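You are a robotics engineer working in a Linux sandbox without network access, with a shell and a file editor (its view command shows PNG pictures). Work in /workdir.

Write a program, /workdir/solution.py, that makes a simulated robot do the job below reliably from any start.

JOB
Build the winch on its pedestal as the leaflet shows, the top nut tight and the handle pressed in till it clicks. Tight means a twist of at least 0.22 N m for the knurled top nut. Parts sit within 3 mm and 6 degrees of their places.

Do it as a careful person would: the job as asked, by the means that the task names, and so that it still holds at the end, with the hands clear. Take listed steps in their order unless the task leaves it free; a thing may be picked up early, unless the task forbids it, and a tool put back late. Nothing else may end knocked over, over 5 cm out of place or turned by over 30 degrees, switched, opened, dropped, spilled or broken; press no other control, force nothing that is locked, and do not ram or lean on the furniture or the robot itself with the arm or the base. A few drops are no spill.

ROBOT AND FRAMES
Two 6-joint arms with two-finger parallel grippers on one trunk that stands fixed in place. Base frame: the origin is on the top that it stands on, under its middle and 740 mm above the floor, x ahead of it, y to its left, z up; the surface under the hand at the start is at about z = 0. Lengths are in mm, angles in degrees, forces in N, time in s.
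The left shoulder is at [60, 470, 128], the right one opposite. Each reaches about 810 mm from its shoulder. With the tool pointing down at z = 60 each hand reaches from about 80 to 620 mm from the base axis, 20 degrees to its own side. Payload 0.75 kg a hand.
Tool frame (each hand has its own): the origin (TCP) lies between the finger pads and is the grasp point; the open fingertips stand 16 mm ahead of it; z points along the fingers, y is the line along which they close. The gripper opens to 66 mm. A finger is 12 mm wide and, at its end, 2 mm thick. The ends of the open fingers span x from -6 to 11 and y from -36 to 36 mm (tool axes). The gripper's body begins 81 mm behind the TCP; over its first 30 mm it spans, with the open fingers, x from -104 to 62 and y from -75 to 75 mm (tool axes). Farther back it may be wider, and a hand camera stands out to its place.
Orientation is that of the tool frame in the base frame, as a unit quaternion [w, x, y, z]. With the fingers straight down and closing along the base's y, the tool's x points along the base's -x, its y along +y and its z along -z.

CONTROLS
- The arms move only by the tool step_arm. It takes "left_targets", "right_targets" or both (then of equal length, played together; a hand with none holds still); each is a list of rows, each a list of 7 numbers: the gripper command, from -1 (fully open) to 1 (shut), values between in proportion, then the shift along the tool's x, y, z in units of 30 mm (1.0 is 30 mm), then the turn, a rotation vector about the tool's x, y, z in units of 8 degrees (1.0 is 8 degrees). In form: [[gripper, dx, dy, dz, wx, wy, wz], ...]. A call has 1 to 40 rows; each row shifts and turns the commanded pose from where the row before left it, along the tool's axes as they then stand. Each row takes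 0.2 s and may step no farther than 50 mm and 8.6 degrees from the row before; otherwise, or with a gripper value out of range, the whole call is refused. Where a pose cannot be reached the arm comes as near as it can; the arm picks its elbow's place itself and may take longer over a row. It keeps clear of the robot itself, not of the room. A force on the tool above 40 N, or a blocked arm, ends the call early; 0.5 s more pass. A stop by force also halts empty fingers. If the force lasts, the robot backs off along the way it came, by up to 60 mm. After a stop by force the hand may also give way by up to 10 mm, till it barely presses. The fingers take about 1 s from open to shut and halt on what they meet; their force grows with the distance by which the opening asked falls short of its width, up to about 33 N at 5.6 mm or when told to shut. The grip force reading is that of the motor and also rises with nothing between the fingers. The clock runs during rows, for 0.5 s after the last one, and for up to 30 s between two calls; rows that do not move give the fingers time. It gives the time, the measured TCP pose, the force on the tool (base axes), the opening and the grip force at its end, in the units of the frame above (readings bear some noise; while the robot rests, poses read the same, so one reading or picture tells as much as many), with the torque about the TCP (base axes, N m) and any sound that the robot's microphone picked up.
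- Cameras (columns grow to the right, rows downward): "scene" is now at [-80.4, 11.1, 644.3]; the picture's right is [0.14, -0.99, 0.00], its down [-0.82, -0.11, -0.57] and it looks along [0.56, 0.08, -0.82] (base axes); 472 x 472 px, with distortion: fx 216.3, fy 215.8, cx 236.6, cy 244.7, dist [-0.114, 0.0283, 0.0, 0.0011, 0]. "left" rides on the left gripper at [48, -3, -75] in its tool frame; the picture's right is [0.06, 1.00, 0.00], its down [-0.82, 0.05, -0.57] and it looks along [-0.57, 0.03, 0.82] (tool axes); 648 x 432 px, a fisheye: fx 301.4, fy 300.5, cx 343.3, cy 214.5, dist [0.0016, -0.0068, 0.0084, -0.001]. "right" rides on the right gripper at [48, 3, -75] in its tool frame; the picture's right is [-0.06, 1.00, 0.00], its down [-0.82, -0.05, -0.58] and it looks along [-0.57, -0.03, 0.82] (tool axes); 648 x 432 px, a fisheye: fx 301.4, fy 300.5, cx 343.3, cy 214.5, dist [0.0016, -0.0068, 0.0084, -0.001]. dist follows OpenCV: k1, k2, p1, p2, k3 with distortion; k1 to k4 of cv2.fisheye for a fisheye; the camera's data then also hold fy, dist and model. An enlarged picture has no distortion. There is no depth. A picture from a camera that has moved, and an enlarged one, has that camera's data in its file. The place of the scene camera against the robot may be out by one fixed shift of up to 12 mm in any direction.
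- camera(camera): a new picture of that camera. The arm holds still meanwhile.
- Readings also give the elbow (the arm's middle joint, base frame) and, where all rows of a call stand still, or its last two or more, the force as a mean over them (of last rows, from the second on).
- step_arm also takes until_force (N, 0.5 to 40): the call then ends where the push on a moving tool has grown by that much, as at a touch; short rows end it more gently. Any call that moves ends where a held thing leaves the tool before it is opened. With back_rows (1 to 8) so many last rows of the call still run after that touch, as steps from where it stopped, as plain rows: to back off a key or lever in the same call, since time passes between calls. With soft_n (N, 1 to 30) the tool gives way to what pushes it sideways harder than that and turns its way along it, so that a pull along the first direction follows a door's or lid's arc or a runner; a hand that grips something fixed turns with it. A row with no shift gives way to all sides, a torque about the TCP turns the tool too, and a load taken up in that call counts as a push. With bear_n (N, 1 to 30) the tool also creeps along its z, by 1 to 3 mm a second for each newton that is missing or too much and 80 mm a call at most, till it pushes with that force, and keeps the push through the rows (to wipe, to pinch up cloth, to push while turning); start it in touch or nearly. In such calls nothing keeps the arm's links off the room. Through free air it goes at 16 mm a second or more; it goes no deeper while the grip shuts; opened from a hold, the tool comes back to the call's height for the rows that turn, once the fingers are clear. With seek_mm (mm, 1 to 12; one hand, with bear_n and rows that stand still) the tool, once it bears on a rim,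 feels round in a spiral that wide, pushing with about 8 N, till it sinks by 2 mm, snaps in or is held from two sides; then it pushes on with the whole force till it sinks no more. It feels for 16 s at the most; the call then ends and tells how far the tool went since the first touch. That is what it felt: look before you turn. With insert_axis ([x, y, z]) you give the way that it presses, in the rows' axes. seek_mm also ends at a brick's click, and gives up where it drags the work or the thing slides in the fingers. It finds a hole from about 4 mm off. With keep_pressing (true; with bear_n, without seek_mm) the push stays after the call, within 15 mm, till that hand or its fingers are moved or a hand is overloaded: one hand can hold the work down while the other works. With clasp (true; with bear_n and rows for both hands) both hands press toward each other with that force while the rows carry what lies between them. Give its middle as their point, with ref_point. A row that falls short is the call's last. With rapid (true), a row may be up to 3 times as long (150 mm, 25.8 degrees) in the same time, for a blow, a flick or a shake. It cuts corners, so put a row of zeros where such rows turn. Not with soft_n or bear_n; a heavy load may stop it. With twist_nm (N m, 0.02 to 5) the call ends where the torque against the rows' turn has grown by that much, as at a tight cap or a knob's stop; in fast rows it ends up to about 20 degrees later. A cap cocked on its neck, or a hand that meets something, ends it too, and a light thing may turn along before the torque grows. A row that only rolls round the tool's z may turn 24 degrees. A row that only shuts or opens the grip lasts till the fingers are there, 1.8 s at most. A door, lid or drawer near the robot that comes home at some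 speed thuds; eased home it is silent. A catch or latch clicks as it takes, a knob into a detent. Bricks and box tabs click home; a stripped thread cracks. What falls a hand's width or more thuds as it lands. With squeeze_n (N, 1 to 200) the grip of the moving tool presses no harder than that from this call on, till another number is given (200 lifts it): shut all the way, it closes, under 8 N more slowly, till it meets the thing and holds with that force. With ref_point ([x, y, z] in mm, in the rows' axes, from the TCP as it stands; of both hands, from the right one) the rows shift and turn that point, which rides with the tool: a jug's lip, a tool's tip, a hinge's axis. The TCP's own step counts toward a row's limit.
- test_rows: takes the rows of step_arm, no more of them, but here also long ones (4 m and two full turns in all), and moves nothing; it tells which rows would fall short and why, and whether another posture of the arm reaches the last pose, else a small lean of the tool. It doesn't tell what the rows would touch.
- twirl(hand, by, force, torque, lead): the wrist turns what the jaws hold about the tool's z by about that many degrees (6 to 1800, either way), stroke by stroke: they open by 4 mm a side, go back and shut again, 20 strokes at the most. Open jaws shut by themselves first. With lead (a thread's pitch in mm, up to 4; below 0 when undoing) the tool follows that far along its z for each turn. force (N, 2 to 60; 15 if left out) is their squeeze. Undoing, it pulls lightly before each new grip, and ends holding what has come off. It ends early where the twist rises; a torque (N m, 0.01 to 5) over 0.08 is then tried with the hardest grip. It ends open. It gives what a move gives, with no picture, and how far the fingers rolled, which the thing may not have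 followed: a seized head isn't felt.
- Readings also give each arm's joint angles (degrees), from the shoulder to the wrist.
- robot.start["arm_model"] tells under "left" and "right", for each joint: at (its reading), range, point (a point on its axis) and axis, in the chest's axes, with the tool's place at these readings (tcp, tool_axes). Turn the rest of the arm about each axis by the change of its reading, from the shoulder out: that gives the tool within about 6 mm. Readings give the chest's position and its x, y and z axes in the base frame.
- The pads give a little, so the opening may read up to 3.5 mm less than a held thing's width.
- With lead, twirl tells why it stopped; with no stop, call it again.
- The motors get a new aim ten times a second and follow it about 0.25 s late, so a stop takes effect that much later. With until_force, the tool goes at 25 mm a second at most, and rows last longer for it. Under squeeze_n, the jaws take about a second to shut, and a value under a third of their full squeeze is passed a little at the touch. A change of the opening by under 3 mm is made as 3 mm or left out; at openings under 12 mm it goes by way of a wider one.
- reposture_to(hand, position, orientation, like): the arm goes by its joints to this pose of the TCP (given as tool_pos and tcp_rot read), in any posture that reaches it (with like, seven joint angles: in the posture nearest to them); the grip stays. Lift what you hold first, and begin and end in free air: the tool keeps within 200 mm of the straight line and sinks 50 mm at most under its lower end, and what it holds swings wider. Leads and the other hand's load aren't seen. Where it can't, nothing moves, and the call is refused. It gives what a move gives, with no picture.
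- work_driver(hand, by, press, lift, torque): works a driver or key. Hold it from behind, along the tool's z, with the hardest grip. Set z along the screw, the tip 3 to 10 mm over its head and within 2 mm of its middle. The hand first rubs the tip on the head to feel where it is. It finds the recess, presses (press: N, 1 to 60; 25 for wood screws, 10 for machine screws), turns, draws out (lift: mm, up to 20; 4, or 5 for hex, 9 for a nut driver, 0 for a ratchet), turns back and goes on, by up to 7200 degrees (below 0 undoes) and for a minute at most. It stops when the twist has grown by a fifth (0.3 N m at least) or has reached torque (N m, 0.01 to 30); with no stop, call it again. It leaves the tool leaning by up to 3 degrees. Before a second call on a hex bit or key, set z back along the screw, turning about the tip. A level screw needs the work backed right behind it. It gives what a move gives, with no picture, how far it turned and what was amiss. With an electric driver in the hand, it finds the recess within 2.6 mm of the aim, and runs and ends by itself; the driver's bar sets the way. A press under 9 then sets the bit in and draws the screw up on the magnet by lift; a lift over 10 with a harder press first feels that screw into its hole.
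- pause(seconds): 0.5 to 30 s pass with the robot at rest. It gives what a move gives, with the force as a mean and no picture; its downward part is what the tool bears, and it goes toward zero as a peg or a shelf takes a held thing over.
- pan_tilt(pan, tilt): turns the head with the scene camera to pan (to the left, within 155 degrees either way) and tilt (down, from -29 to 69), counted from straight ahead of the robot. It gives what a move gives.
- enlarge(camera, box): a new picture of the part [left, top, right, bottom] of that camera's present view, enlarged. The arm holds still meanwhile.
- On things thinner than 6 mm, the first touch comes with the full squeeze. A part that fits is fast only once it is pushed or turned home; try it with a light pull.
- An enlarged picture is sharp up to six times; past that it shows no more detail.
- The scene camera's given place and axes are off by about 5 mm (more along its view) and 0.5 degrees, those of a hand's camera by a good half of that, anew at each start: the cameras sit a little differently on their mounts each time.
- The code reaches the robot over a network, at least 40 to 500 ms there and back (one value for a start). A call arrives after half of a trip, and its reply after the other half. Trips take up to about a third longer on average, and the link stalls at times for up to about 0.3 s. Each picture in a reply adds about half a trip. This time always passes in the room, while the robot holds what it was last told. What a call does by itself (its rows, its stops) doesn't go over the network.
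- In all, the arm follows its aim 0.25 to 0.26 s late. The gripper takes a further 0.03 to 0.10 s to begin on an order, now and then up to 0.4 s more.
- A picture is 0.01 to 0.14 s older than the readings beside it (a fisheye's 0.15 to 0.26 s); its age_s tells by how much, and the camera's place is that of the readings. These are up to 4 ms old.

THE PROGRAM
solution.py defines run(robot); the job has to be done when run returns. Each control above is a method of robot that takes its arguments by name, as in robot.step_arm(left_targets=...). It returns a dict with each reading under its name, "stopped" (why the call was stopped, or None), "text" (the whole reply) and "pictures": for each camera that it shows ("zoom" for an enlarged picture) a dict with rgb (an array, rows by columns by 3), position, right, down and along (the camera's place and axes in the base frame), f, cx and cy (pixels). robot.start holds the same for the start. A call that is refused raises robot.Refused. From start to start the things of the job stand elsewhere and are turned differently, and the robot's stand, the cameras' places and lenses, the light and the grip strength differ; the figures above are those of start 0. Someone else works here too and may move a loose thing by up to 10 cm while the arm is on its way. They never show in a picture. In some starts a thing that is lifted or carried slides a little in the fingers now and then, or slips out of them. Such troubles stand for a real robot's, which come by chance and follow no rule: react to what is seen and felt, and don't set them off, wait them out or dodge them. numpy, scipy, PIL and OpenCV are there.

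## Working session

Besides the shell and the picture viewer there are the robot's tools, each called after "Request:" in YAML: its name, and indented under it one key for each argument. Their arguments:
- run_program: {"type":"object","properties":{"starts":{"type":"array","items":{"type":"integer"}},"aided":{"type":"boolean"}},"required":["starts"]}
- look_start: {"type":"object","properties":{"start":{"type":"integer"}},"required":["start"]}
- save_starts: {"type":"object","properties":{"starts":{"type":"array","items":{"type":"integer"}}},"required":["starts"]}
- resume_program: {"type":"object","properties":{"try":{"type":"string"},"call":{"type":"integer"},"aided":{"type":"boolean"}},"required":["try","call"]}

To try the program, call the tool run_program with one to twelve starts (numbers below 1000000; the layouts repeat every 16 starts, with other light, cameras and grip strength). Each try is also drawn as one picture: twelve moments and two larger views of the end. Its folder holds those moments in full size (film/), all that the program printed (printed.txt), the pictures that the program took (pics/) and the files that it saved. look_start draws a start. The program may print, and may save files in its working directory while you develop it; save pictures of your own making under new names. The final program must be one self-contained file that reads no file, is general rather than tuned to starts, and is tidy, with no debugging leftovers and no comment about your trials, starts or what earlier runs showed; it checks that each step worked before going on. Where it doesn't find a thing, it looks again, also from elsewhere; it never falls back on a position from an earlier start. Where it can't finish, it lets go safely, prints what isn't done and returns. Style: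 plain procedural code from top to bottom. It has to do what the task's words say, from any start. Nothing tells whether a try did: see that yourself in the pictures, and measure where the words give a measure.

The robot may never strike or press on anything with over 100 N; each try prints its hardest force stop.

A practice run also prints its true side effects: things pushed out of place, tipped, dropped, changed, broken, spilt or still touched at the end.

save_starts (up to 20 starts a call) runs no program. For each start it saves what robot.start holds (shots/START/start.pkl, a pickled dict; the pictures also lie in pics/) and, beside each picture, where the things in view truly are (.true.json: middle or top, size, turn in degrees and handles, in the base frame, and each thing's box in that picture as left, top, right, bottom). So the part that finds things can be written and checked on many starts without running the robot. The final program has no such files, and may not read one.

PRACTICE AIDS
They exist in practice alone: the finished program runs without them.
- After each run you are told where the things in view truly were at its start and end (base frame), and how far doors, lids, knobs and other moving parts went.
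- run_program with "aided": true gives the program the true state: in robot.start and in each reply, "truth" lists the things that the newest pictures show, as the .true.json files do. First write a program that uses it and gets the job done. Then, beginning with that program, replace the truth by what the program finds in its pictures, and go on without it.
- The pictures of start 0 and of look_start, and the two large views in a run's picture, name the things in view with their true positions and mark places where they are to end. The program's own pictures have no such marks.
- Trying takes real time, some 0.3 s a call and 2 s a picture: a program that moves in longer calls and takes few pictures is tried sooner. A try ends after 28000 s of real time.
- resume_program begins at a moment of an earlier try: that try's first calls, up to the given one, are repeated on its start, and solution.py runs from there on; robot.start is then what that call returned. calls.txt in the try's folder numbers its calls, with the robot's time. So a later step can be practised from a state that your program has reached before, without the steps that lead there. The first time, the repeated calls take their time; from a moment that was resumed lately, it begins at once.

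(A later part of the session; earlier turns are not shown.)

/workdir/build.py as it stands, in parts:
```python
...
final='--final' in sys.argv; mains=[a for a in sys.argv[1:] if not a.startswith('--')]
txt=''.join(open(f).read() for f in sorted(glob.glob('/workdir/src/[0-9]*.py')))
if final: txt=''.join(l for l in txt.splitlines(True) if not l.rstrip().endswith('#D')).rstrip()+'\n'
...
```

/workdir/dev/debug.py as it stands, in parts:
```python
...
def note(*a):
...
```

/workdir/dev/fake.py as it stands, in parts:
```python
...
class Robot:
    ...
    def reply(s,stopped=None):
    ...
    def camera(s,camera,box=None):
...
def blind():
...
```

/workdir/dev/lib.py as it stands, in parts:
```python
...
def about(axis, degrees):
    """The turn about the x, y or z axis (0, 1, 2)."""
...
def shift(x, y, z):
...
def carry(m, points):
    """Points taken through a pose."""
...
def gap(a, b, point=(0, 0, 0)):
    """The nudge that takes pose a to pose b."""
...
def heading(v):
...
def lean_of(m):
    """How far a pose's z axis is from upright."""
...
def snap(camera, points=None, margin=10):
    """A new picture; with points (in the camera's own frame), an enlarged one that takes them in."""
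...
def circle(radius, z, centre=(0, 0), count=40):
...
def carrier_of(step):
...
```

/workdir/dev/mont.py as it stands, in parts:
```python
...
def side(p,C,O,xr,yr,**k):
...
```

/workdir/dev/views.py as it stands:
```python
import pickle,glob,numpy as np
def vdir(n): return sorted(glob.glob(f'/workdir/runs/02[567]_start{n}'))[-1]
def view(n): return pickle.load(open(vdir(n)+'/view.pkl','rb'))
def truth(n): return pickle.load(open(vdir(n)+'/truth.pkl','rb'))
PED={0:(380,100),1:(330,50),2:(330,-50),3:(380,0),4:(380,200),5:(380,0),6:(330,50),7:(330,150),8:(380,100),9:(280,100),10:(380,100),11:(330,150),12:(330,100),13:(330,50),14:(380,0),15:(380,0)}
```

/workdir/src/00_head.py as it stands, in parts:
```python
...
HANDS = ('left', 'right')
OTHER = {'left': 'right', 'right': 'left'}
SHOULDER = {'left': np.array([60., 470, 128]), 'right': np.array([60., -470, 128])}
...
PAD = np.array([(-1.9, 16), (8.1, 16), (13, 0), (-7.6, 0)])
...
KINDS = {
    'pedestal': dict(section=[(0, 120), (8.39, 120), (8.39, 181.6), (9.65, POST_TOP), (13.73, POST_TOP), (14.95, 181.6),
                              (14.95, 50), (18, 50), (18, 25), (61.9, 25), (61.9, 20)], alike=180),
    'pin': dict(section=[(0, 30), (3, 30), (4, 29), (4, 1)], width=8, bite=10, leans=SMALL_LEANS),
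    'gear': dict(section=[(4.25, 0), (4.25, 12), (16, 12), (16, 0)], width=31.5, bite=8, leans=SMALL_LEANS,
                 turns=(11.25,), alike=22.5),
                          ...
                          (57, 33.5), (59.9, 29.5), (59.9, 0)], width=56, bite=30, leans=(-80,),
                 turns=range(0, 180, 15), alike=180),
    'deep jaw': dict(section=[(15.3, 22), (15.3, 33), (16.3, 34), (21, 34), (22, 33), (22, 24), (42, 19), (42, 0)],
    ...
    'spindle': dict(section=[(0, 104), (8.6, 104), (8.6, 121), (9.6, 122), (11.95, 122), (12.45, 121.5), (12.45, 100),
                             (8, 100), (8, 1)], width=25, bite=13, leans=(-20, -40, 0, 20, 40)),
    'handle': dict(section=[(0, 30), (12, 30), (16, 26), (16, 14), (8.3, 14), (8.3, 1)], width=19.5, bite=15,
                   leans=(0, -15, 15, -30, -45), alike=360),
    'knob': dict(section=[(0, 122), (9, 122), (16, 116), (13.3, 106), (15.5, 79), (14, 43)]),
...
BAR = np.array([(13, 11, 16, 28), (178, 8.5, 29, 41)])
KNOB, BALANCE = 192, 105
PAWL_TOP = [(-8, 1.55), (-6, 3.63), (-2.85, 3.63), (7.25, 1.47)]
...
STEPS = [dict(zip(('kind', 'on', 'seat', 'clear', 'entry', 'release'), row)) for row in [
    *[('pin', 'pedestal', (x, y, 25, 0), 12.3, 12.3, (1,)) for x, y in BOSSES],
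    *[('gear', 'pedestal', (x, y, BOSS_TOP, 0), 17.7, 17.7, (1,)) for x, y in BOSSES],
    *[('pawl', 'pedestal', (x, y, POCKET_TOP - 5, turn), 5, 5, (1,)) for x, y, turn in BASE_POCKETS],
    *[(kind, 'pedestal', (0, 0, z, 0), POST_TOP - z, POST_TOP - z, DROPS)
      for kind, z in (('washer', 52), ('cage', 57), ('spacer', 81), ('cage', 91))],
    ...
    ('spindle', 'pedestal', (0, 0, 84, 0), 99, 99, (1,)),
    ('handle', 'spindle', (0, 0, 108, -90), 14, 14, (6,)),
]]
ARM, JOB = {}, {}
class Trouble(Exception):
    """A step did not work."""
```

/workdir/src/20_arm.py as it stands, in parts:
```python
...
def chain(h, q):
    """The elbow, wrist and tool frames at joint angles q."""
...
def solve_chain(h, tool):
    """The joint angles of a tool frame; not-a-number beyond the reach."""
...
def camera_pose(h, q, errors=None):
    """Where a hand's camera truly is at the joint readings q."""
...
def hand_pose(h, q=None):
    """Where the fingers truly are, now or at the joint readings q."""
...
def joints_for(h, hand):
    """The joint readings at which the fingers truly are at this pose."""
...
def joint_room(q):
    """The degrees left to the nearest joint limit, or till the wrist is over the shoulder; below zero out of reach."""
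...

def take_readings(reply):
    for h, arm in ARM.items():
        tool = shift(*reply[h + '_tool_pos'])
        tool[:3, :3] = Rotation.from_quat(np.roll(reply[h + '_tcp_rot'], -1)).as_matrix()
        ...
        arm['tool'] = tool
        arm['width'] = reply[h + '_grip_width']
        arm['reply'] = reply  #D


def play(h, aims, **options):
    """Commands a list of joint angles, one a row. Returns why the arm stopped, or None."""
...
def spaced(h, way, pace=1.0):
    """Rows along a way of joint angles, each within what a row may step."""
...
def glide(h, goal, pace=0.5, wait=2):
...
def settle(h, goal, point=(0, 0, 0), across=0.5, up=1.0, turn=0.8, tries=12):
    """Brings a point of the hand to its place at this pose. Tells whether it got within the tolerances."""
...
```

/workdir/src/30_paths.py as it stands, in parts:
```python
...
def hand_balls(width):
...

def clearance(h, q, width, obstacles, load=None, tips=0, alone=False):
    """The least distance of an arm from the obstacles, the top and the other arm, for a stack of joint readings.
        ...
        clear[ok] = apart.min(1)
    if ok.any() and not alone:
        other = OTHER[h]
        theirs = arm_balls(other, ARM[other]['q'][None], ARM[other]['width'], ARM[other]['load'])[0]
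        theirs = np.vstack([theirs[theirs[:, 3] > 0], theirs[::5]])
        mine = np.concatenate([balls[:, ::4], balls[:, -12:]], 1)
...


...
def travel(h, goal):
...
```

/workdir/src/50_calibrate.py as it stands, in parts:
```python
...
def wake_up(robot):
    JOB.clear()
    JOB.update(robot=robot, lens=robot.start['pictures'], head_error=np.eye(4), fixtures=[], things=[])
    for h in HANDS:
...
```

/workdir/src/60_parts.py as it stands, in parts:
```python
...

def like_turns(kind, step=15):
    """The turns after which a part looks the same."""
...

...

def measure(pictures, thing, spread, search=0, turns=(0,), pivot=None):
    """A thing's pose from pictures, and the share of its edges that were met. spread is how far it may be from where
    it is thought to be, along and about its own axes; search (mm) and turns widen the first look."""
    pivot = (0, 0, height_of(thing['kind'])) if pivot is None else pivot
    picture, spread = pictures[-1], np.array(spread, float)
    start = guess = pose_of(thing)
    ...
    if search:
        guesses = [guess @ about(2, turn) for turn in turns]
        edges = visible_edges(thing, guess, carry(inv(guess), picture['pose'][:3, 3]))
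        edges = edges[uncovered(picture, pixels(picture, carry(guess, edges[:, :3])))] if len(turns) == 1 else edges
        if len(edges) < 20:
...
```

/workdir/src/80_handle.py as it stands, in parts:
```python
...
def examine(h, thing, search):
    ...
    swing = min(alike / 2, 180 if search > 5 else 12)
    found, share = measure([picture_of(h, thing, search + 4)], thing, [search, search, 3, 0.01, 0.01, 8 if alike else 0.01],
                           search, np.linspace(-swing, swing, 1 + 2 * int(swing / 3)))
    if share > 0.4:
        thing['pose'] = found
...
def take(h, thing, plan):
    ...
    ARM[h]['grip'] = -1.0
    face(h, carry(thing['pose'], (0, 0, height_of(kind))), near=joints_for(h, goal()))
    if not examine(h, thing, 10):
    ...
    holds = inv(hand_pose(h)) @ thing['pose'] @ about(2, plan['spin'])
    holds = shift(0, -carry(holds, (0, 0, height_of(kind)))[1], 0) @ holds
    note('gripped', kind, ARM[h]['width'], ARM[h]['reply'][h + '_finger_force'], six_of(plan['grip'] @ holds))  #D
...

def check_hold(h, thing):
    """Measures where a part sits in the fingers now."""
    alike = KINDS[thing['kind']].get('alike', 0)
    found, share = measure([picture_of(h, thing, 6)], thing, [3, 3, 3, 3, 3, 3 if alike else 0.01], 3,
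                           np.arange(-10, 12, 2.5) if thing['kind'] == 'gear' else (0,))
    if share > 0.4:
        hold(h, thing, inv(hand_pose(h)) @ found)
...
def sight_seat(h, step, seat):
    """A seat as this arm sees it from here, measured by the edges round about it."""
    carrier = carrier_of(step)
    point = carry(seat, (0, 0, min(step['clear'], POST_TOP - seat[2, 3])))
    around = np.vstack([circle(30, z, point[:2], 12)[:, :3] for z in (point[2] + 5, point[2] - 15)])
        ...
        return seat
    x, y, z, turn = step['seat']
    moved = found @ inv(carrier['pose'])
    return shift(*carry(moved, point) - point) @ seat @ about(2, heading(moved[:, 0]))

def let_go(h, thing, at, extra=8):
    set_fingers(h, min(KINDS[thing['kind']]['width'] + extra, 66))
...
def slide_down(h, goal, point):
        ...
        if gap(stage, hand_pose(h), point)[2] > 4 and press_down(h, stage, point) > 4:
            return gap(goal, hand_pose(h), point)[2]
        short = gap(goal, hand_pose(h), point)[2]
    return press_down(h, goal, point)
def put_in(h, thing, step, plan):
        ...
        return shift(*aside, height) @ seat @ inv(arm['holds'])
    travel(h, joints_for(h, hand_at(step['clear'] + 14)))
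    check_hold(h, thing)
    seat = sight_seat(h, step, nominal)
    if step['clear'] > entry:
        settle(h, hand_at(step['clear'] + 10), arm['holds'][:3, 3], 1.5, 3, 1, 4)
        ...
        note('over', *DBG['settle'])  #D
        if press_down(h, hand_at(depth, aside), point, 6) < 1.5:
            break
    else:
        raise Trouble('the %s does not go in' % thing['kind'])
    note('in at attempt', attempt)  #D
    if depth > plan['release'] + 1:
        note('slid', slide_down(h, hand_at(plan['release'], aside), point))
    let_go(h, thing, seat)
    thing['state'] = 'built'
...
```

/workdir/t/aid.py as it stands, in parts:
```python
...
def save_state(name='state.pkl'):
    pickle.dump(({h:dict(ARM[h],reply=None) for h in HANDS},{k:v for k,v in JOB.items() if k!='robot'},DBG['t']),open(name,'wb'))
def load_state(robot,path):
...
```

View /workdir/v/a.png

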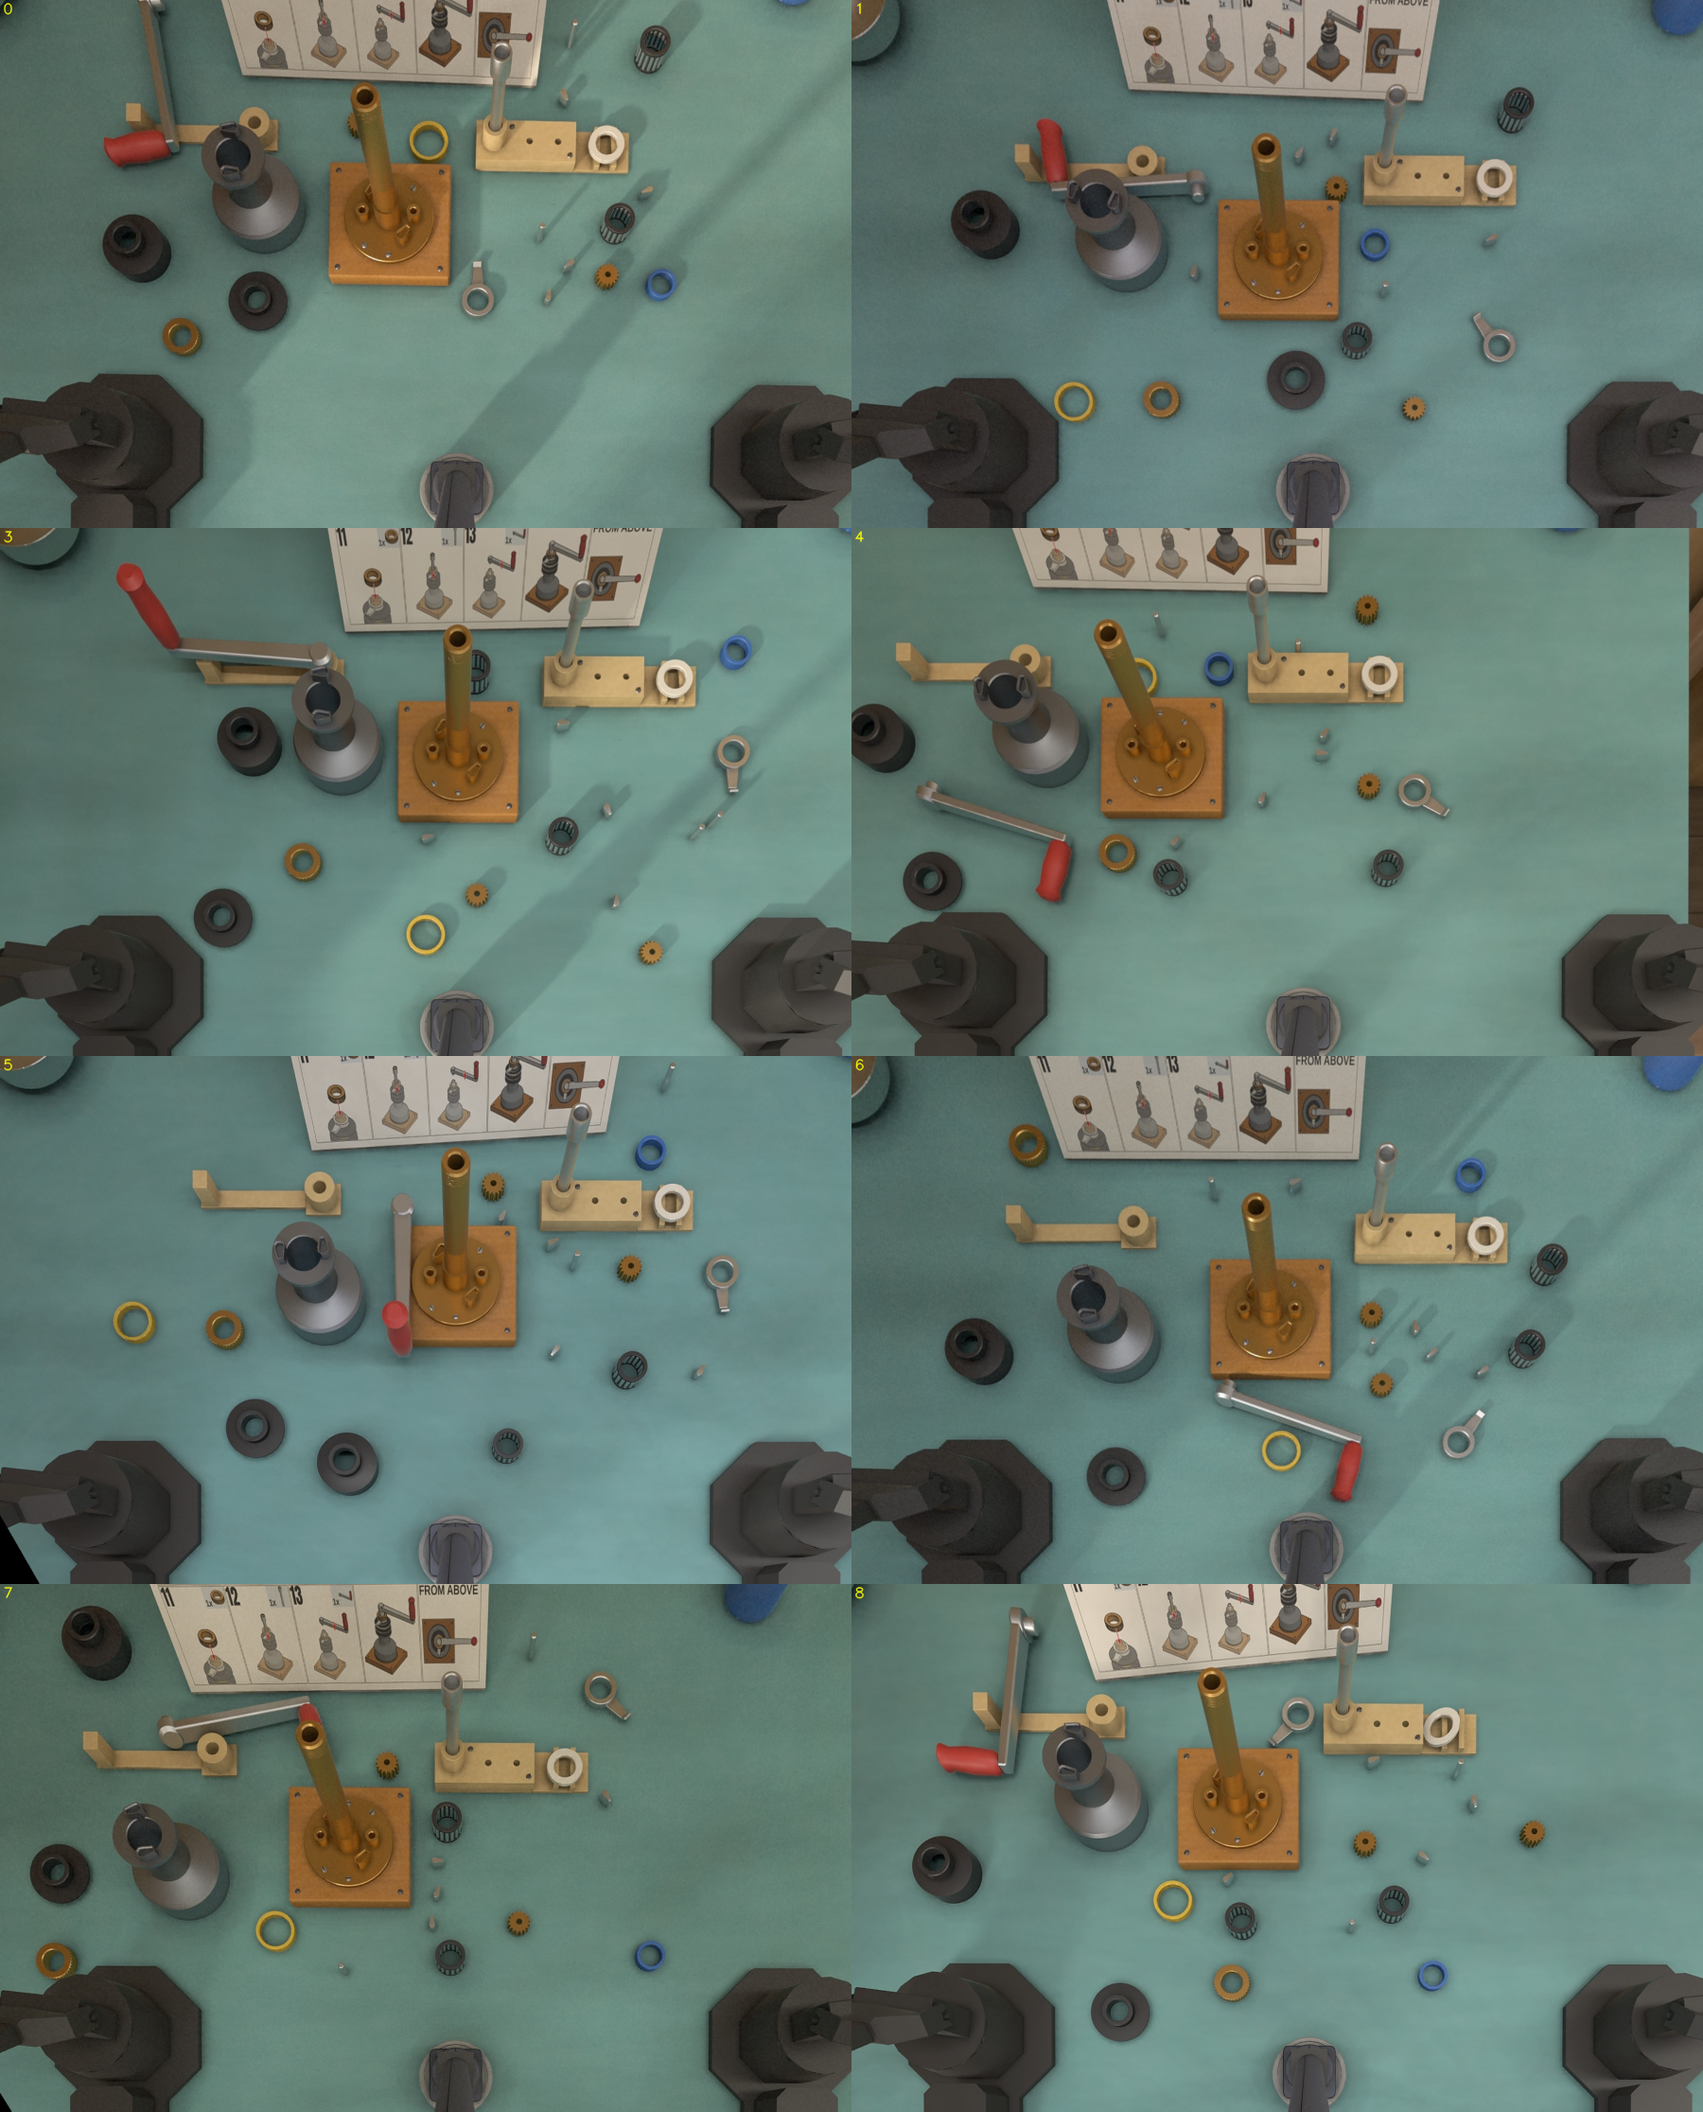

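View /workdir/v/b.png

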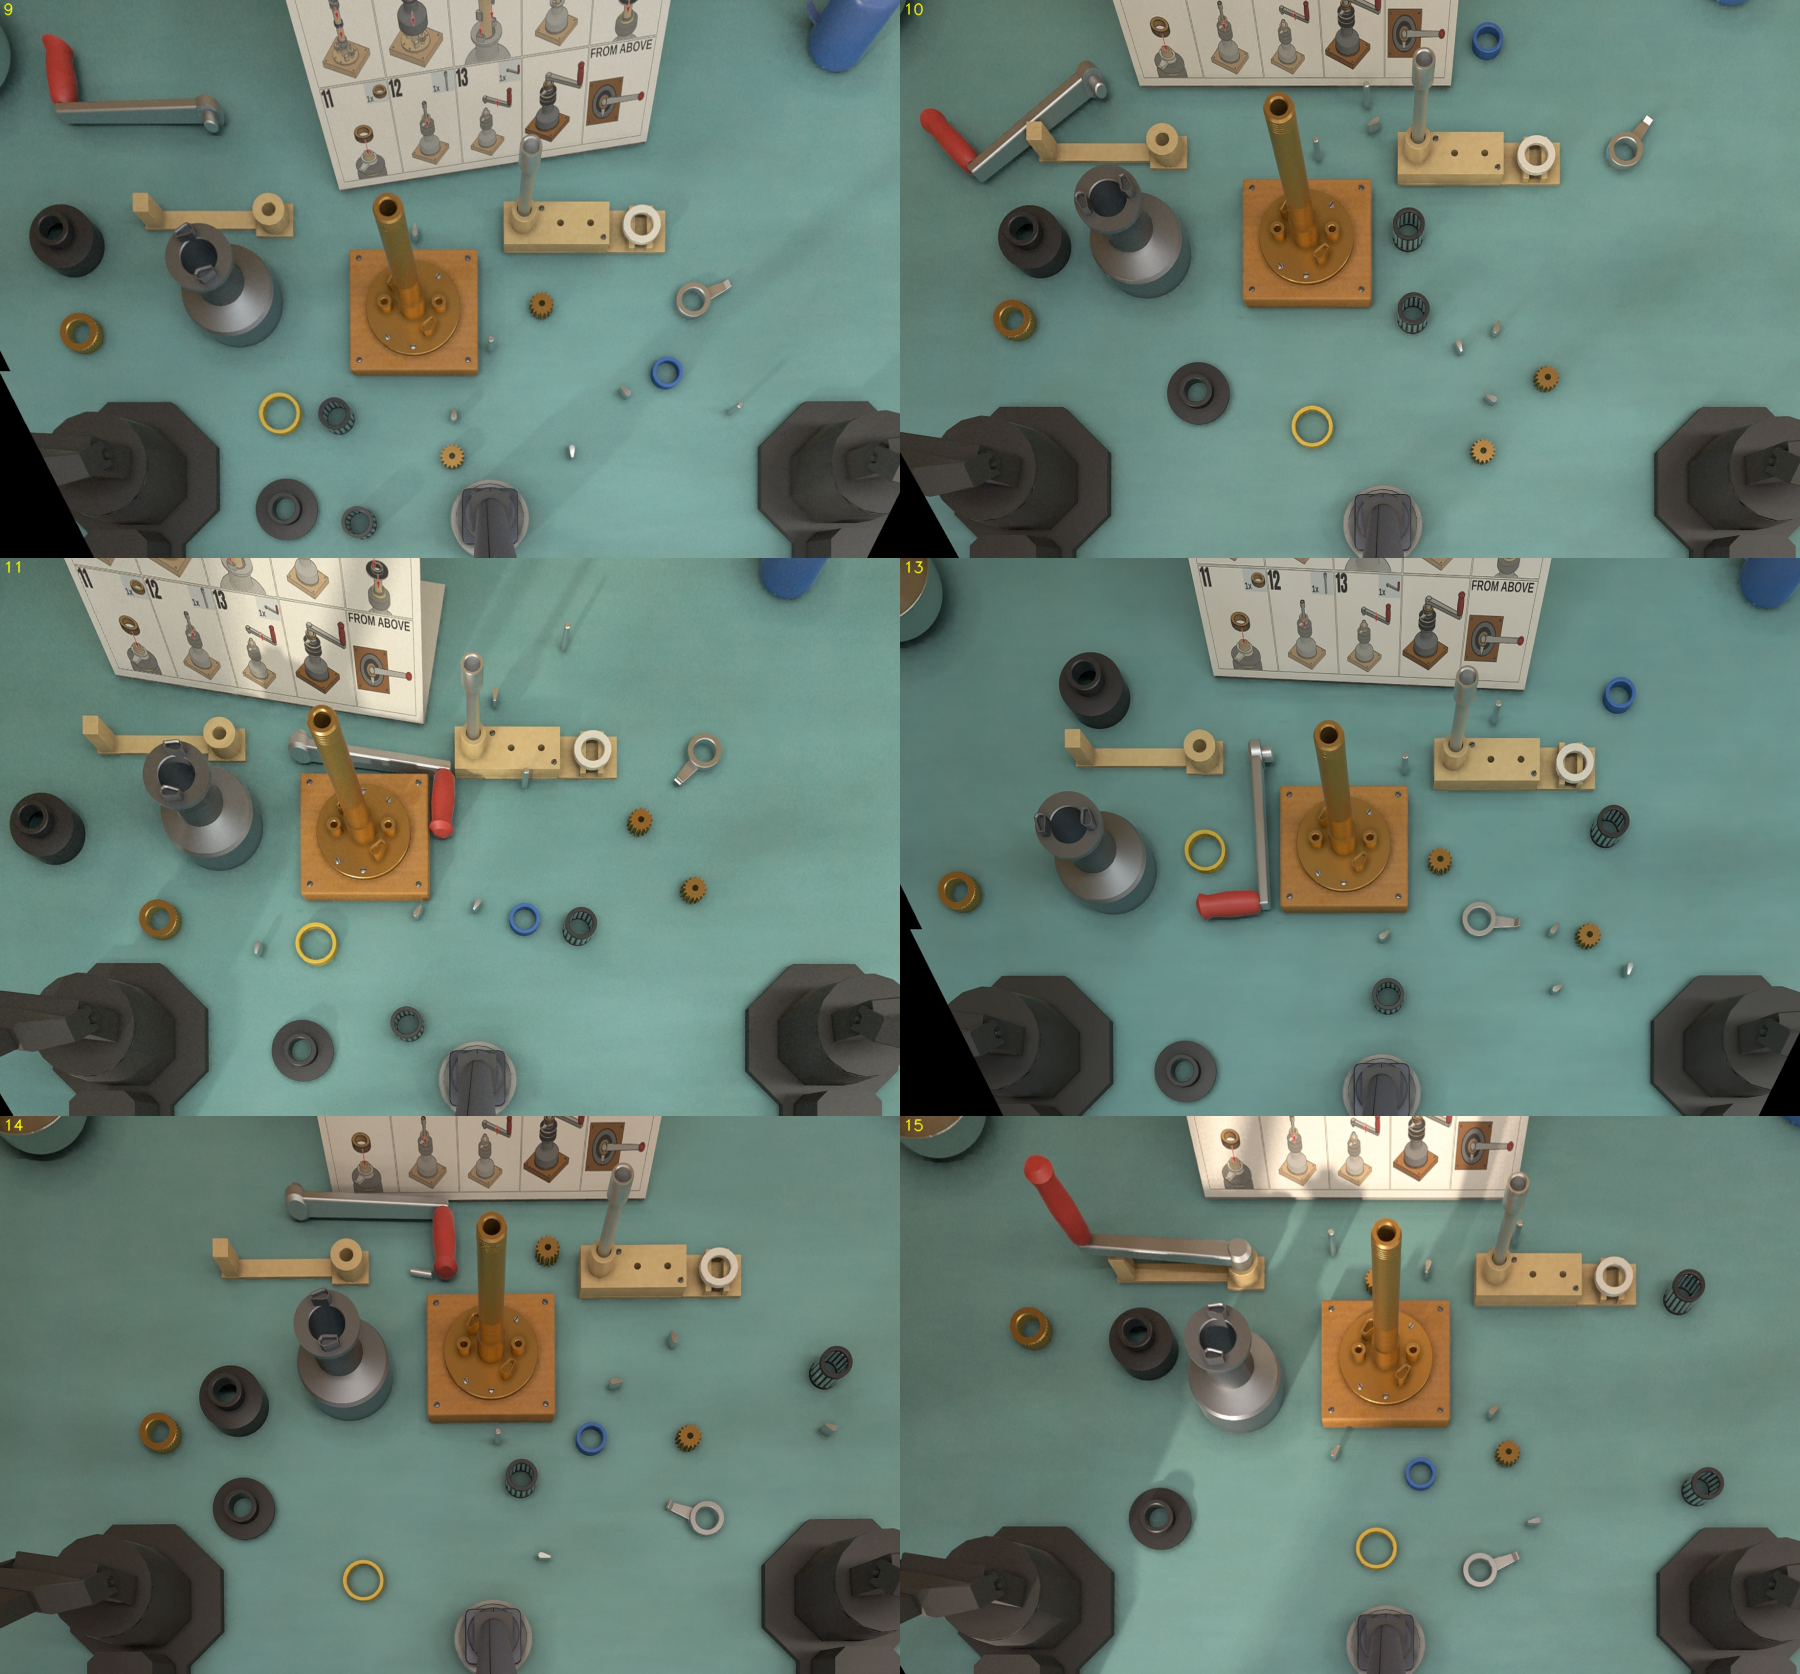

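```bash
cd /workdir
python - <<'E'
def sub(p,a,b,n=1):
    p='/workdir/src/'+p; s=open(p).read(); assert s.count(a)>=1,(p,a); open(p,'w').write(s.replace(a,b) if n==0 else s.replace(a,b,n))
sub('00_head.py',"""                   leans=(0, -15, 15, -30, -45), alike=360),""","""                   leans=(0, -12, 15, -25, 30, -40, 45, -55, 60), turns=(0, 180), alike=360, over='spindle'),""")
sub('00_head.py',"turns=range(0, 180, 15), alike=180),","turns=range(0, 180, 15), alike=180, over='cage'),")
sub('00_head.py',"leans=(-20, -40, 0, 20, 40)),","leans=(-20, -40, 0, 20, 40), over='nut'),")
sub('00_head.py',"KNOB, BALANCE = 192, 105","KNOB, BALANCE = 192, 128")
sub('00_head.py',"('handle', 'spindle', (0, 0, 108, -90), 14, 14, (6,)),","('handle', 'pedestal', (0, 0, 192, -90), 14, 14, (2,)),")
sub('30_paths.py',"def clearance(h, q, width, obstacles, load=None, tips=0, alone=False):","def clearance(h, q, width, obstacles, load=None, tips=0, theirs=None):")
sub('30_paths.py',"""    The fingers' ends count as so much (tips) farther off.\"\"\"""","""    The fingers' ends count as so much (tips) farther off; theirs are the other arm's balls, if not its present ones.\"\"\"""")
sub('30_paths.py',"""    if ok.any() and not alone:
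        other = OTHER[h]
        theirs = arm_balls(other, ARM[other]['q'][None], ARM[other]['width'], ARM[other]['load'])[0]
""","""    theirs = present_balls(OTHER[h]) if theirs is None else theirs
    if ok.any() and len(theirs):
""")
sub('30_paths.py',"def clearance(h,","""def present_balls(h):
    return arm_balls(h, ARM[h]['q'][None], ARM[h]['width'], ARM[h]['load'])[0]


def clearance(h,""")
sub('20_arm.py',"""def take_readings(reply):
""","""def take_readings(reply):
    JOB['clicked'] |= 'click' in reply['text']
""")
sub('50_calibrate.py',"fixtures=[], things=[])","fixtures=[], things=[], clicked=False)")
# measure: general variants
sub('60_parts.py',"def measure(pictures, thing, spread, search=0, turns=(0,), pivot=None):","def measure(pictures, thing, spread, search=0, variants=np.eye(4)[None], pivot=None):")
sub('60_parts.py',"search (mm) and turns widen the first look.","search (mm) and variants of its pose widen the first look.")
sub('60_parts.py',"        guesses = [guess @ about(2, turn) for turn in turns]\n","        guesses = guess @ variants\n")
sub('60_parts.py',"if len(turns) == 1 else edges","if len(variants) == 1 else edges")
sub('60_parts.py',"    pivot = (0, 0, height_of(thing['kind'])) if pivot is None else pivot\n","    pivot = grip_point(thing['kind']) if pivot is None else pivot\n")
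sub('60_parts.py',"def like_turns(","""def grip_point(kind):
    return np.array((BALANCE, 0, 21 + 0.08 * BALANCE) if kind == 'handle' else (0, 0, height_of(kind)), float)


def like_turns(""")
E
cat > src/70_plan.py <<'E'
# ---------------------------------------------------------------- choosing grips

def grip_pose(kind, lean, turn, side=0):
    """The hand's pose in a part's frame: the camera side toward the heading turn, the fingers leaning that way, and
    the middle of as much pad as reaches over the part on the part's axis. The handle's bar may be taken from a side."""
    hand = about(1, -lean) @ about(0, 180)
    if kind == 'drum':
        return about(2, turn) @ shift(0, 0, 59) @ hand @ shift(-3, 0, -7)
    u, v = (w.ravel() for w in np.meshgrid(np.linspace(0, 1, 21), np.linspace(0, 1, 33)))
    pad = np.c_[(1 - u) * (1 - v), u * (1 - v), u * v, (1 - u) * v] @ PAD
    pad = carry(hand, np.insert(pad, 1, 0, axis=1))
    lowest, bite = pad[:, 2].min(), KINDS[kind]['bite']
    middle = np.average(pad[:, 0], weights=(pad[:, 2] < lowest + bite) * (1 - v))
    top = shift(*grip_point(kind))
    if kind == 'handle':
        top = top @ about(1, -4.5) @ about(0, side) @ shift(0, 0, 6.5)
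    return top @ about(2, turn) @ shift(-middle, 0, -bite - lowest) @ hand


def grips_for(kind, more_leans=()):
    """The grips on a kind of part, each with how much less it is liked than the first."""
    leans = list(dict.fromkeys(KINDS[kind]['leans'] + more_leans))
    grips = [(grip_pose(kind, lean, turn, side), 0.5 * leans.index(lean)) for lean in leans
             for turn in KINDS[kind].get('turns', (0,)) for side in ((0, 90, -90) if kind == 'handle' else (0,))]
    if kind == 'handle':
        balls, knob = hand_balls(opening_for(kind)), [block(KNOB, 0, 16, height_of('knob'))]
        grips = [(grip, dislike) for grip, dislike in grips
                 if distances(np.c_[carry(shift(0, 0, 200) @ grip, balls[:, :3]), balls[:, 3]],
                              [knob[0][:6] + [knob[0][6] + 200]]).min() > 8]
    return grips


def opening_for(kind):
    return min(KINDS[kind]['width'] + 11, 66)


def backed_off(kind, hand, distance):
    """A gripping pose drawn back along the way by which the fingers come and go."""
    if kind in ('drum', 'handle'):
        return hand @ shift(0, 0, -distance * (1.5 if kind == 'drum' else 1))
    return shift(0, 0, distance) @ hand


def ease(h, hands, width, obstacles, theirs=()):
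    """How well an arm does at each row of hand poses: the clearance and the joints' room, or far below zero."""
    q = joints_for(h, hands)
    room = np.minimum(joint_room(q), (q[..., 2] - 22) / 2).min(1)
    score = np.full(len(q), -99.0)
    ok = (np.nan_to_num(room, nan=-1) > 2) & (np.ptp(q, axis=1).max(1) < 90)
    if ok.any():
        clear = clearance(h, q[ok].reshape(-1, 6), width, obstacles, tips=4, theirs=theirs).reshape(ok.sum(), -1).min(1)
        score[ok] = np.where(clear > 4, np.minimum(clear, 12) + 0.25 * np.minimum(room[ok], 20), clear - 50)
    return score


def pick_option(h, thing, at, grip):
    """The best way to take a part that lies at this pose with a given grip: the score, and the turn about its own
    axis that it has to be given in thought."""
    kind = thing['kind']
    spins = like_turns(kind, 10)
    hands = at @ about(2, spins) @ grip
    way = [backed_off(kind, hands, d) for d in (0, 15, 35)] + [shift(0, 0, lift_for(kind)) @ hands]
    score = ease(h, np.stack(way, 1), opening_for(kind), all_obstacles(thing))
    return score.max(), spins[score.argmax()]


def lift_for(kind):
    return {'spindle': 55, 'handle': 35}.get(kind, 25)


def built(kind):
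    """The topmost part of a kind on the pedestal."""
    return max((thing for thing in [JOB['base']] + JOB['things'] if thing['kind'] == kind and thing['state'] == 'built'),
               key=lambda thing: thing['pose'][2, 3])


def seat_of(step):
    x, y, z, turn = step['seat']
    return built(step['on'])['pose'] @ shift(x, y, z) @ about(2, turn)


def press_option(h, thing, at, holder_q):
    """The best pose, and its score, in which an arm's shut fingers stand on the head of the handle at this pose
    while the other arm holds its bar."""
    leans, turns = (v.ravel() for v in np.meshgrid((0, 15, -15, 30, -30, 42), np.arange(0, 360, 20)))
    hands = at @ shift(0, 0, height_of('handle')) @ about(2, turns) @ about(1, -leans) @ about(0, 180) @ shift(-3, 0, -16)
    obstacles = all_obstacles(thing) + [b for b in part_blocks('handle', at) if norm(b[:2] - at[:2, 3]) > 40]
    score = ease(h, np.stack([shift(0, 0, z) @ hands for z in (0, 30)], 1), 0, obstacles,
                 arm_balls(OTHER[h], holder_q[None], 20)[0]) - abs(leans) / 8
    return score.max(), hands[score.argmax()]


def place_option(h, thing, step, grip):
    """The best way to put a part in with a given grip: the score, the turn on its seat, and how high to let go."""
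    kind = thing['kind']
    obstacles = all_obstacles(thing)
    spins = np.arange(-180, 180, 15) if kind == 'handle' else like_turns(kind)
    seats = seat_of(step) @ about(2, spins)
    hands = seats @ grip
    score, release = np.full(len(hands), -99.0), np.zeros(len(hands))
    for height in step['release']:
        todo = np.flatnonzero(score < 0)
        if len(todo):
            way = [shift(0, 0, z) @ hands[todo] for z in np.linspace(height, step['clear'] + 14, 2 + int(step['clear'] / 30))]
            way.append(backed_off(kind, way[0], 25))
            score[todo] = ease(h, np.stack(way, 1), KINDS[kind]['width'] + 6, obstacles)
            release[todo] = height
    for k in np.flatnonzero(score > 0) if kind == 'handle' else ():
        pressing = press_option(OTHER[h], thing, seats[k], joints_for(h, hands[k]))[0]
        score[k] = max(score[k] + pressing - abs(spins[k]) / 30, 1) if pressing > 0 else -1
    score = np.where(score > 0, np.maximum(score - 0.2 * release, 0.1), score)
    return score.max(), spins[score.argmax()], release[score.argmax()]


def place_options(thing, step):
    """All the ways in which a hand can put a part in."""
    options = []
    for h in HANDS:
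        for grip, dislike in grips_for(thing['kind']):
            score, spin, release = place_option(h, thing, step, grip)
            if score > 0:
                options.append(dict(score=score - dislike, hand=h, grip=grip, seat_spin=spin, release=release))
    return options


def direct_plan(thing, at, places):
    """The best way to take a part from this pose and put it in with one and the same grip."""
    plans = []
    for place in places:
        score, spin = pick_option(place['hand'], thing, at, place['grip'])
        if score > 0:
            plans.append(dict(place, score=place['score'] + score, spin=spin))
    return max(plans, key=lambda plan: plan['score'], default=None)


def relay_plan(thing, places):
    """A way to set a part down where a hand can take it again and put it in."""
    kind = thing['kind']
    takings = []
    for h in HANDS:
        options = [(*pick_option(h, thing, thing['pose'], grip), grip)
                   for grip, _ in grips_for(kind, () if kind == 'drum' else (0, -15, 15, -45))]
        options = [dict(score=score - lean_of(-grip) / 20, hand=h, grip=grip, spin=spin)
                   for score, spin, grip in options if score > 0]
        takings += sorted(options, key=lambda option: -option['score'])[:4]
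    spots = np.array([(x, y, 0, 0) for x in range(140, 520, 25) for y in range(-300, 480, 25)], float)
    free = distances(spots + (0, 0, 1e4, 0), [b[:6] + [2e4] for b in all_obstacles(thing)]) - radius_of(kind)
    free = np.where(free > 80, 80, free) - 35 * (kind == 'feeder')
    merit = free - 0.25 * np.max([norm(spots[:, :2] - SHOULDER[h][:2], axis=1) for h in HANDS], 0)
    plans, tried = [], []
    for k in np.argsort(-merit):
        if free[k] < 12 or any(norm(spots[k] - other) < 45 for other in tried):
            continue
        tried.append(spots[k])
        for yaw in range(0, int(KINDS[kind].get('alike', 1)), 45):
            at = shift(*spots[k, :3]) @ about(2, yaw)
            onward = direct_plan(thing, at, places)
            for taking in takings if onward else ():
                score, spin = pick_option(taking['hand'], thing, at, taking['grip'])
                if score > 0:
                    plans.append(dict(taking, score=taking['score'] + score + onward['score'], relay=at @ about(2, spin)))
        if len(tried) >= (4 if plans else 25):
            break
    return max(plans, key=lambda plan: plan['score'], default=None)


def stroke_plan(thing, angle):
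    """The grip with which a built part can be turned farthest toward an angle in one stroke, and how far."""
    kind, plans = thing['kind'], []
    spins = np.sign(angle) * np.arange(0, 360, 10)
    wanted = int(np.ceil(min(abs(angle), 180) / 10))
    for h, (grip, dislike) in itertools.product(HANDS, grips_for(kind)[:1 if kind == 'drum' else None]):
        hands = thing['pose'] @ about(2, spins) @ grip
        score = ease(h, np.stack([hands, backed_off(kind, hands, 25)], 1), opening_for(kind), all_obstacles(thing))
        q = joints_for(h, hands)
        score[(abs(q - np.roll(q, 1, 0)).max(1) > 28) | (abs(q[:, 5]) > 160)] = -1
        for start in range(36 if kind in ('drum', 'nut') else 1):
            ahead = np.minimum.accumulate(np.roll(score, -start)[:wanted + 1])
            count = (ahead > 0).sum() - 1
            if count > 0:
                plans.append(dict(score=3 * count + ahead[count] - dislike, hand=h, grip=grip, spin=spins[start],
                                  angle=np.sign(angle) * min(abs(angle), 10 * count)))
    if not plans:
        raise Trouble('no way to turn the %s' % kind)
    return max(plans, key=lambda plan: plan['score'])


E
python - <<'E'
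def sub(p,a,b,n=1):
    p='/workdir/src/'+p; s=open(p).read(); assert s.count(a)>=1,(p,a); open(p,'w').write(s.replace(a,b) if n==0 else s.replace(a,b,n))
sub('70_plan.py',"""        balls, knob = hand_balls(opening_for(kind)), [block(KNOB, 0, 16, height_of('knob'))]
        grips = [(grip, dislike) for grip, dislike in grips
                 if distances(np.c_[carry(shift(0, 0, 200) @ grip, balls[:, :3]), balls[:, 3]],
                              [knob[0][:6] + [knob[0][6] + 200]]).min() > 8]
""","""        hand, knob = hand_balls(opening_for(kind)), part_balls(kind)[-6:]
        grips = [(grip, dislike) for grip, dislike in grips
                 if (cdist(knob[:, :3], carry(grip, hand[:, :3])) - hand[:, 3]).min() > 25]
""")
f='80_handle.py'
sub(f,"search, np.linspace(-swing, swing, 1 + 2 * int(swing / 3)))","search, about(2, np.linspace(-swing, swing, 1 + 2 * int(swing / 3))))")
sub(f,"""    found, share = measure([picture_of(h, thing, search + 4)], thing, [search, search, 3, 0.01, 0.01, 8 if alike else 0.01],
                           search, about(2, np.linspace(-swing, swing, 1 + 2 * int(swing / 3))))
""","""    spread = [search, search, 3, 0.01, 0.01, 8 if alike else 0.01]
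    if thing['kind'] == 'handle' or lean_of(thing['pose']) > 3:
        swing, spread = 0, [search, search, search, 4, 4, 4]
    found, share = measure([picture_of(h, thing, search + 4)], thing, spread, search,
                           about(2, np.linspace(-swing, swing, 1 + 2 * int(swing / 3))))
""")
sub(f,"face(h, carry(thing['pose'], (0, 0, height_of(kind))), near=joints_for(h, goal()))","face(h, carry(thing['pose'], grip_point(kind)), (260, 320) if kind == 'handle' else (150, 190), near=joints_for(h, goal()))")
sub(f,"holds = shift(0, -carry(holds, (0, 0, height_of(kind)))[1], 0) @ holds","holds = shift(0, -carry(holds, grip_point(kind))[1], 0) @ holds")
sub(f,"""    found, share = measure([picture_of(h, thing, 6)], thing, [3, 3, 3, 3, 3, 3 if alike else 0.01], 3,
                           np.arange(-10, 12, 2.5) if thing['kind'] == 'gear' else (0,))
""","""    pads = inv(ARM[h]['holds']) @ shift(3, 0, 10)
    variants = pads @ about(1, np.arange(-12, 13, 2)) @ inv(pads) if thing['kind'] == 'handle' else about(2, [0])
    found, share = measure([picture_of(h, thing, 6)], thing, [3, 3, 3, 3, 3, 3 if alike else 0.01], 3,
                           about(2, np.arange(-10, 12, 2.5)) if thing['kind'] == 'gear' else variants)
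""")
sub(f,"    carrier = carrier_of(step)\n","    carrier = built(step['on'])\n")
sub(f,"    x, y, z, turn = step['seat']\n    moved","    moved")
sub(f,"def let_go(",'''def spot(h, thing):
    """The other hand's camera looks from two sides at how a held part stands to the one that it goes over."""
    g, below = OTHER[h], built(KINDS[thing['kind']]['over'])
    mouth = carry(below['pose'], grip_point(below['kind']))
    options = viewing_poses(g, mouth + (0, 0, 15), ARM[g]['width'], (200, 270), (12, 24, 36), 12)
    rays = camera_pose(g, options)[:, :3, 3] - mouth
    holder = arm_balls(h, ARM[h]['q'][None], ARM[h]['width'])[0]
    cost = np.array([100.0 * ((cdist(mouth + np.outer(np.linspace(0.2, 1, 17), ray), holder[:, :3]) - holder[:, 3]).min() < 25)
                     for ray in rays]) + norm(rays, axis=1) / 100
    across = abs(np.sin(np.radians(heading(rays)[:, None] - heading(rays))))
    far = abs(options[:, None] - options).max(2) + abs(options - ARM[g]['q']).max(1)[:, None]
    pair = np.unravel_index((cost[:, None] + cost + far / 100 - 8 * across).argmin(), across.shape)
    pictures, foot = [], carry(pose_of(thing), (0, 0, 0))
    for q in options[list(pair)]:
        travel(g, q)
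        around = np.vstack([circle(32, z, mouth[:2], 12)[:, :3] for z in (mouth[2] - 25, mouth[2] + 40)])
        close = snap(g, carry(inv(camera_pose(g, ARM[g]['q'])), around), 0)
        found, share = measure([close], below, [4, 4, 4, 0.01, 0.01, 0.01], 5)
        if share > 0.4:
            for picture in (close, picture_of(g, thing, 8)):
                picture['pose'] = below['pose'] @ inv(found) @ picture['pose']
                pictures.append(picture)
    if len(pictures) == 4:
        alike = KINDS[thing['kind']].get('alike', 0)
        found, share = measure(pictures, thing, [8, 8, 8, 6, 6, 6 if alike else 0.01], 6, pivot=(0, 0, 10))
        if share > 0.35:
            hold(h, thing, inv(hand_pose(h)) @ found)


def press_handle(h, thing, seat):
    """The other hand presses on the head of the held handle, harder and harder, till it clicks."""
    g = OTHER[h]
    arm, tip = ARM[g], (3, 0, 16)
    score, goal = press_option(g, thing, seat, ARM[h]['q'])
    if score < -60:
        raise Trouble('no room to press the handle')
    arm['grip'] = 1.0
    travel(g, joints_for(g, shift(0, 0, 35) @ goal))
    glide(g, shift(0, 0, 19) @ goal)
    settle(g, shift(0, 0, 18) @ goal, tip, 1, 2, 2, 5)
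    hover, rest = arm['aim'], np.array(arm['force'])
    for depth in range(3, 80, 3):
        stopped = play(g, [solve_chain(g, shift(0, 0, -depth) @ chain(g, hover)[2])] * 2)
        note('  push', depth, gap(goal, hand_pose(g), tip)[:3], arm['force'] - rest, ARM[h]['force'], gap(seat, pose_of(thing))[:3])  #D
        if stopped or JOB['clicked'] or arm['force'][2] - rest[2] > 33:
            break
    play(g, spaced(g, [arm['aim'], hover], 0.3) + [hover] * 2)
    return JOB['clicked']


def let_go(''')
sub(f,"""    travel(h, joints_for(h, hand_at(step['clear'] + 14)))
    check_hold(h, thing)
    seat = sight_seat(h, step, nominal)
""","""
    def sight():
        check_hold(h, thing)
        if 'over' not in KINDS[thing['kind']]:
            return sight_seat(h, step, nominal)
        settle(h, hand_at(step['clear'] + 9), arm['holds'][:3, 3], 2, 3, 1, 4)
        spot(h, thing)
        return nominal
    travel(h, joints_for(h, hand_at(step['clear'] + 14)))
    seat = sight()
""")
sub(f,"""            check_hold(h, thing)
            seat = sight_seat(h, step, nominal)
        point""","""            seat = sight()
        point""")
sub(f,"""        if press_down(h, hand_at(depth, aside), point, 6) < 1.5:
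            break
""","""        if press_down(h, hand_at(depth, aside), point, 6) < 1.5:
            if thing['kind'] == 'handle':
                note('slid', press_down(h, hand_at(3, aside), point))
                JOB['hook'](h, thing, seat)  #D
                if not press_handle(h, thing, seat):
                    raise Trouble('no click')
            break
""")
sub(f,"    if depth > plan['release'] + 1:","    if depth > plan['release'] + 1 and thing['kind'] != 'handle':")
sub('20_arm.py',"        arm['width'] = reply[h + '_grip_width']\n","        arm['width'], arm['force'] = reply[h + '_grip_width'], np.array(reply[h + '_force'])\n")
sub(f,"            return gap(goal, hand_pose(h), point)[2]\n","            return gap(goal, hand_pose(h), point)[2]\n")
E
cat > t/m8.py <<'E'
def all_truth(robot,h,names):
    for t in robot.camera(camera=h)['truth']:
        if NAMES.get(t['name'],t['name']) in names: note('TRUTH',t['name'],np.array(t['centre'])-JOB['pedestal'][:3,3],t['yaw'],t['tilt'],t['foot_top_z'])
def run(robot):
    quick_start(robot,'/workdir/runs/017_start2/state.pkl'); JOB['clicked']=False
    JOB['fixtures']=[b for b in JOB['fixtures'] if b[3]!=100]
    JOB['things'].append(dict(kind='handle',pose=shift(460,140,8)@about(2,90),state='loose'))
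    KINDS['spindle']['over']='pedestal'
    def hook(h,thing,seat):
        save_state('state_in.pkl'); spot(h,thing); note('HANDLE AT',gap(seat,pose_of(thing))); all_truth(robot,OTHER[h],['lock-in handle','spindle'])
    JOB['hook']=None
    h,thing=fit_part(STEPS[18]); all_truth(robot,h,['spindle'])
    save_state('state19.pkl')
    JOB['hook']=hook
    try: h,thing=fit_part(STEPS[19])
    finally:
        for h in HANDS: all_truth(robot,h,['lock-in handle','spindle'])
    for h in HANDS: park(h)
E
sed -i "s/{k:v for k,v in JOB.items() if k!='robot'}/{k:v for k,v in JOB.items() if k not in('robot','hook')}/" t/aid.py
python build.py t/aid.py t/m8.py; cat > /tmp/r.py <<'E'
exec(open('/workdir/dev/fake.py').read()); blind()
import time; t0=time.time()
r=Robot(2); r.start['truth']=[dict(name='drum washer',centre=[445,-354,15])]
try: run(r)
finally: print(r.calls,r.pics,r.rows,time.time()-t0); os.system('grep PLAN log.txt; tail -5 log.txt')
E
python /tmp/r.py
```

```text
1638 lines
[   4    0 p0] PLAN spindle [ 445. -195.    4.] right lean -40 score 33.3 {'seat_spin': 195.0, 'release': 1.0, 'spin': 0.0} 
[  57    6 p7] PLAN handle [460. 140.   8.] left lean -4 score 40.9 {'seat_spin': -135.0, 'release': 2.0, 'spin': 0.0} 
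[ 142    7 p18]   push 66 [ -0.99  -1.92 -47.05] [0 0 0] [0 0 0] [ 0.18 -0.36  3.2 ]
[ 143    7 p18]   push 69 [ -1.02  -2.01 -50.04] [0 0 0] [0 0 0] [ 0.18 -0.36  3.2 ]
[ 144    7 p18]   push 72 [ -1.05  -2.09 -53.03] [0 0 0] [0 0 0] [ 0.18 -0.36  3.2 ]
[ 144    7 p18]   push 75 [ -1.09  -2.18 -56.03] [0 0 0] [0 0 0] [ 0.18 -0.36  3.2 ]
[ 145    7 p18]   push 78 [ -1.12  -2.26 -59.02] [0 0 0] [0 0 0] [ 0.18 -0.36  3.2 ]
79 22 548 6.9208550453186035Traceback (most recent call last):
  File "/tmp/r.py", line 4, in <module>
    try: run(r)
         ~~~^^^
  File "solution.py", line 1634, in run
    try: h,thing=fit_part(STEPS[19])
                 ~~~~~~~~^^^^^^^^^^^
  File "solution.py", line 1569, in fit_part
    put_in(plan['hand'], thing, step, plan)
    ~~~~~~^^^^^^^^^^^^^^^^^^^^^^^^^^^^^^^^^
  File "solution.py", line 1531, in put_in
    raise Trouble('no click')
sol.Trouble: no click
```

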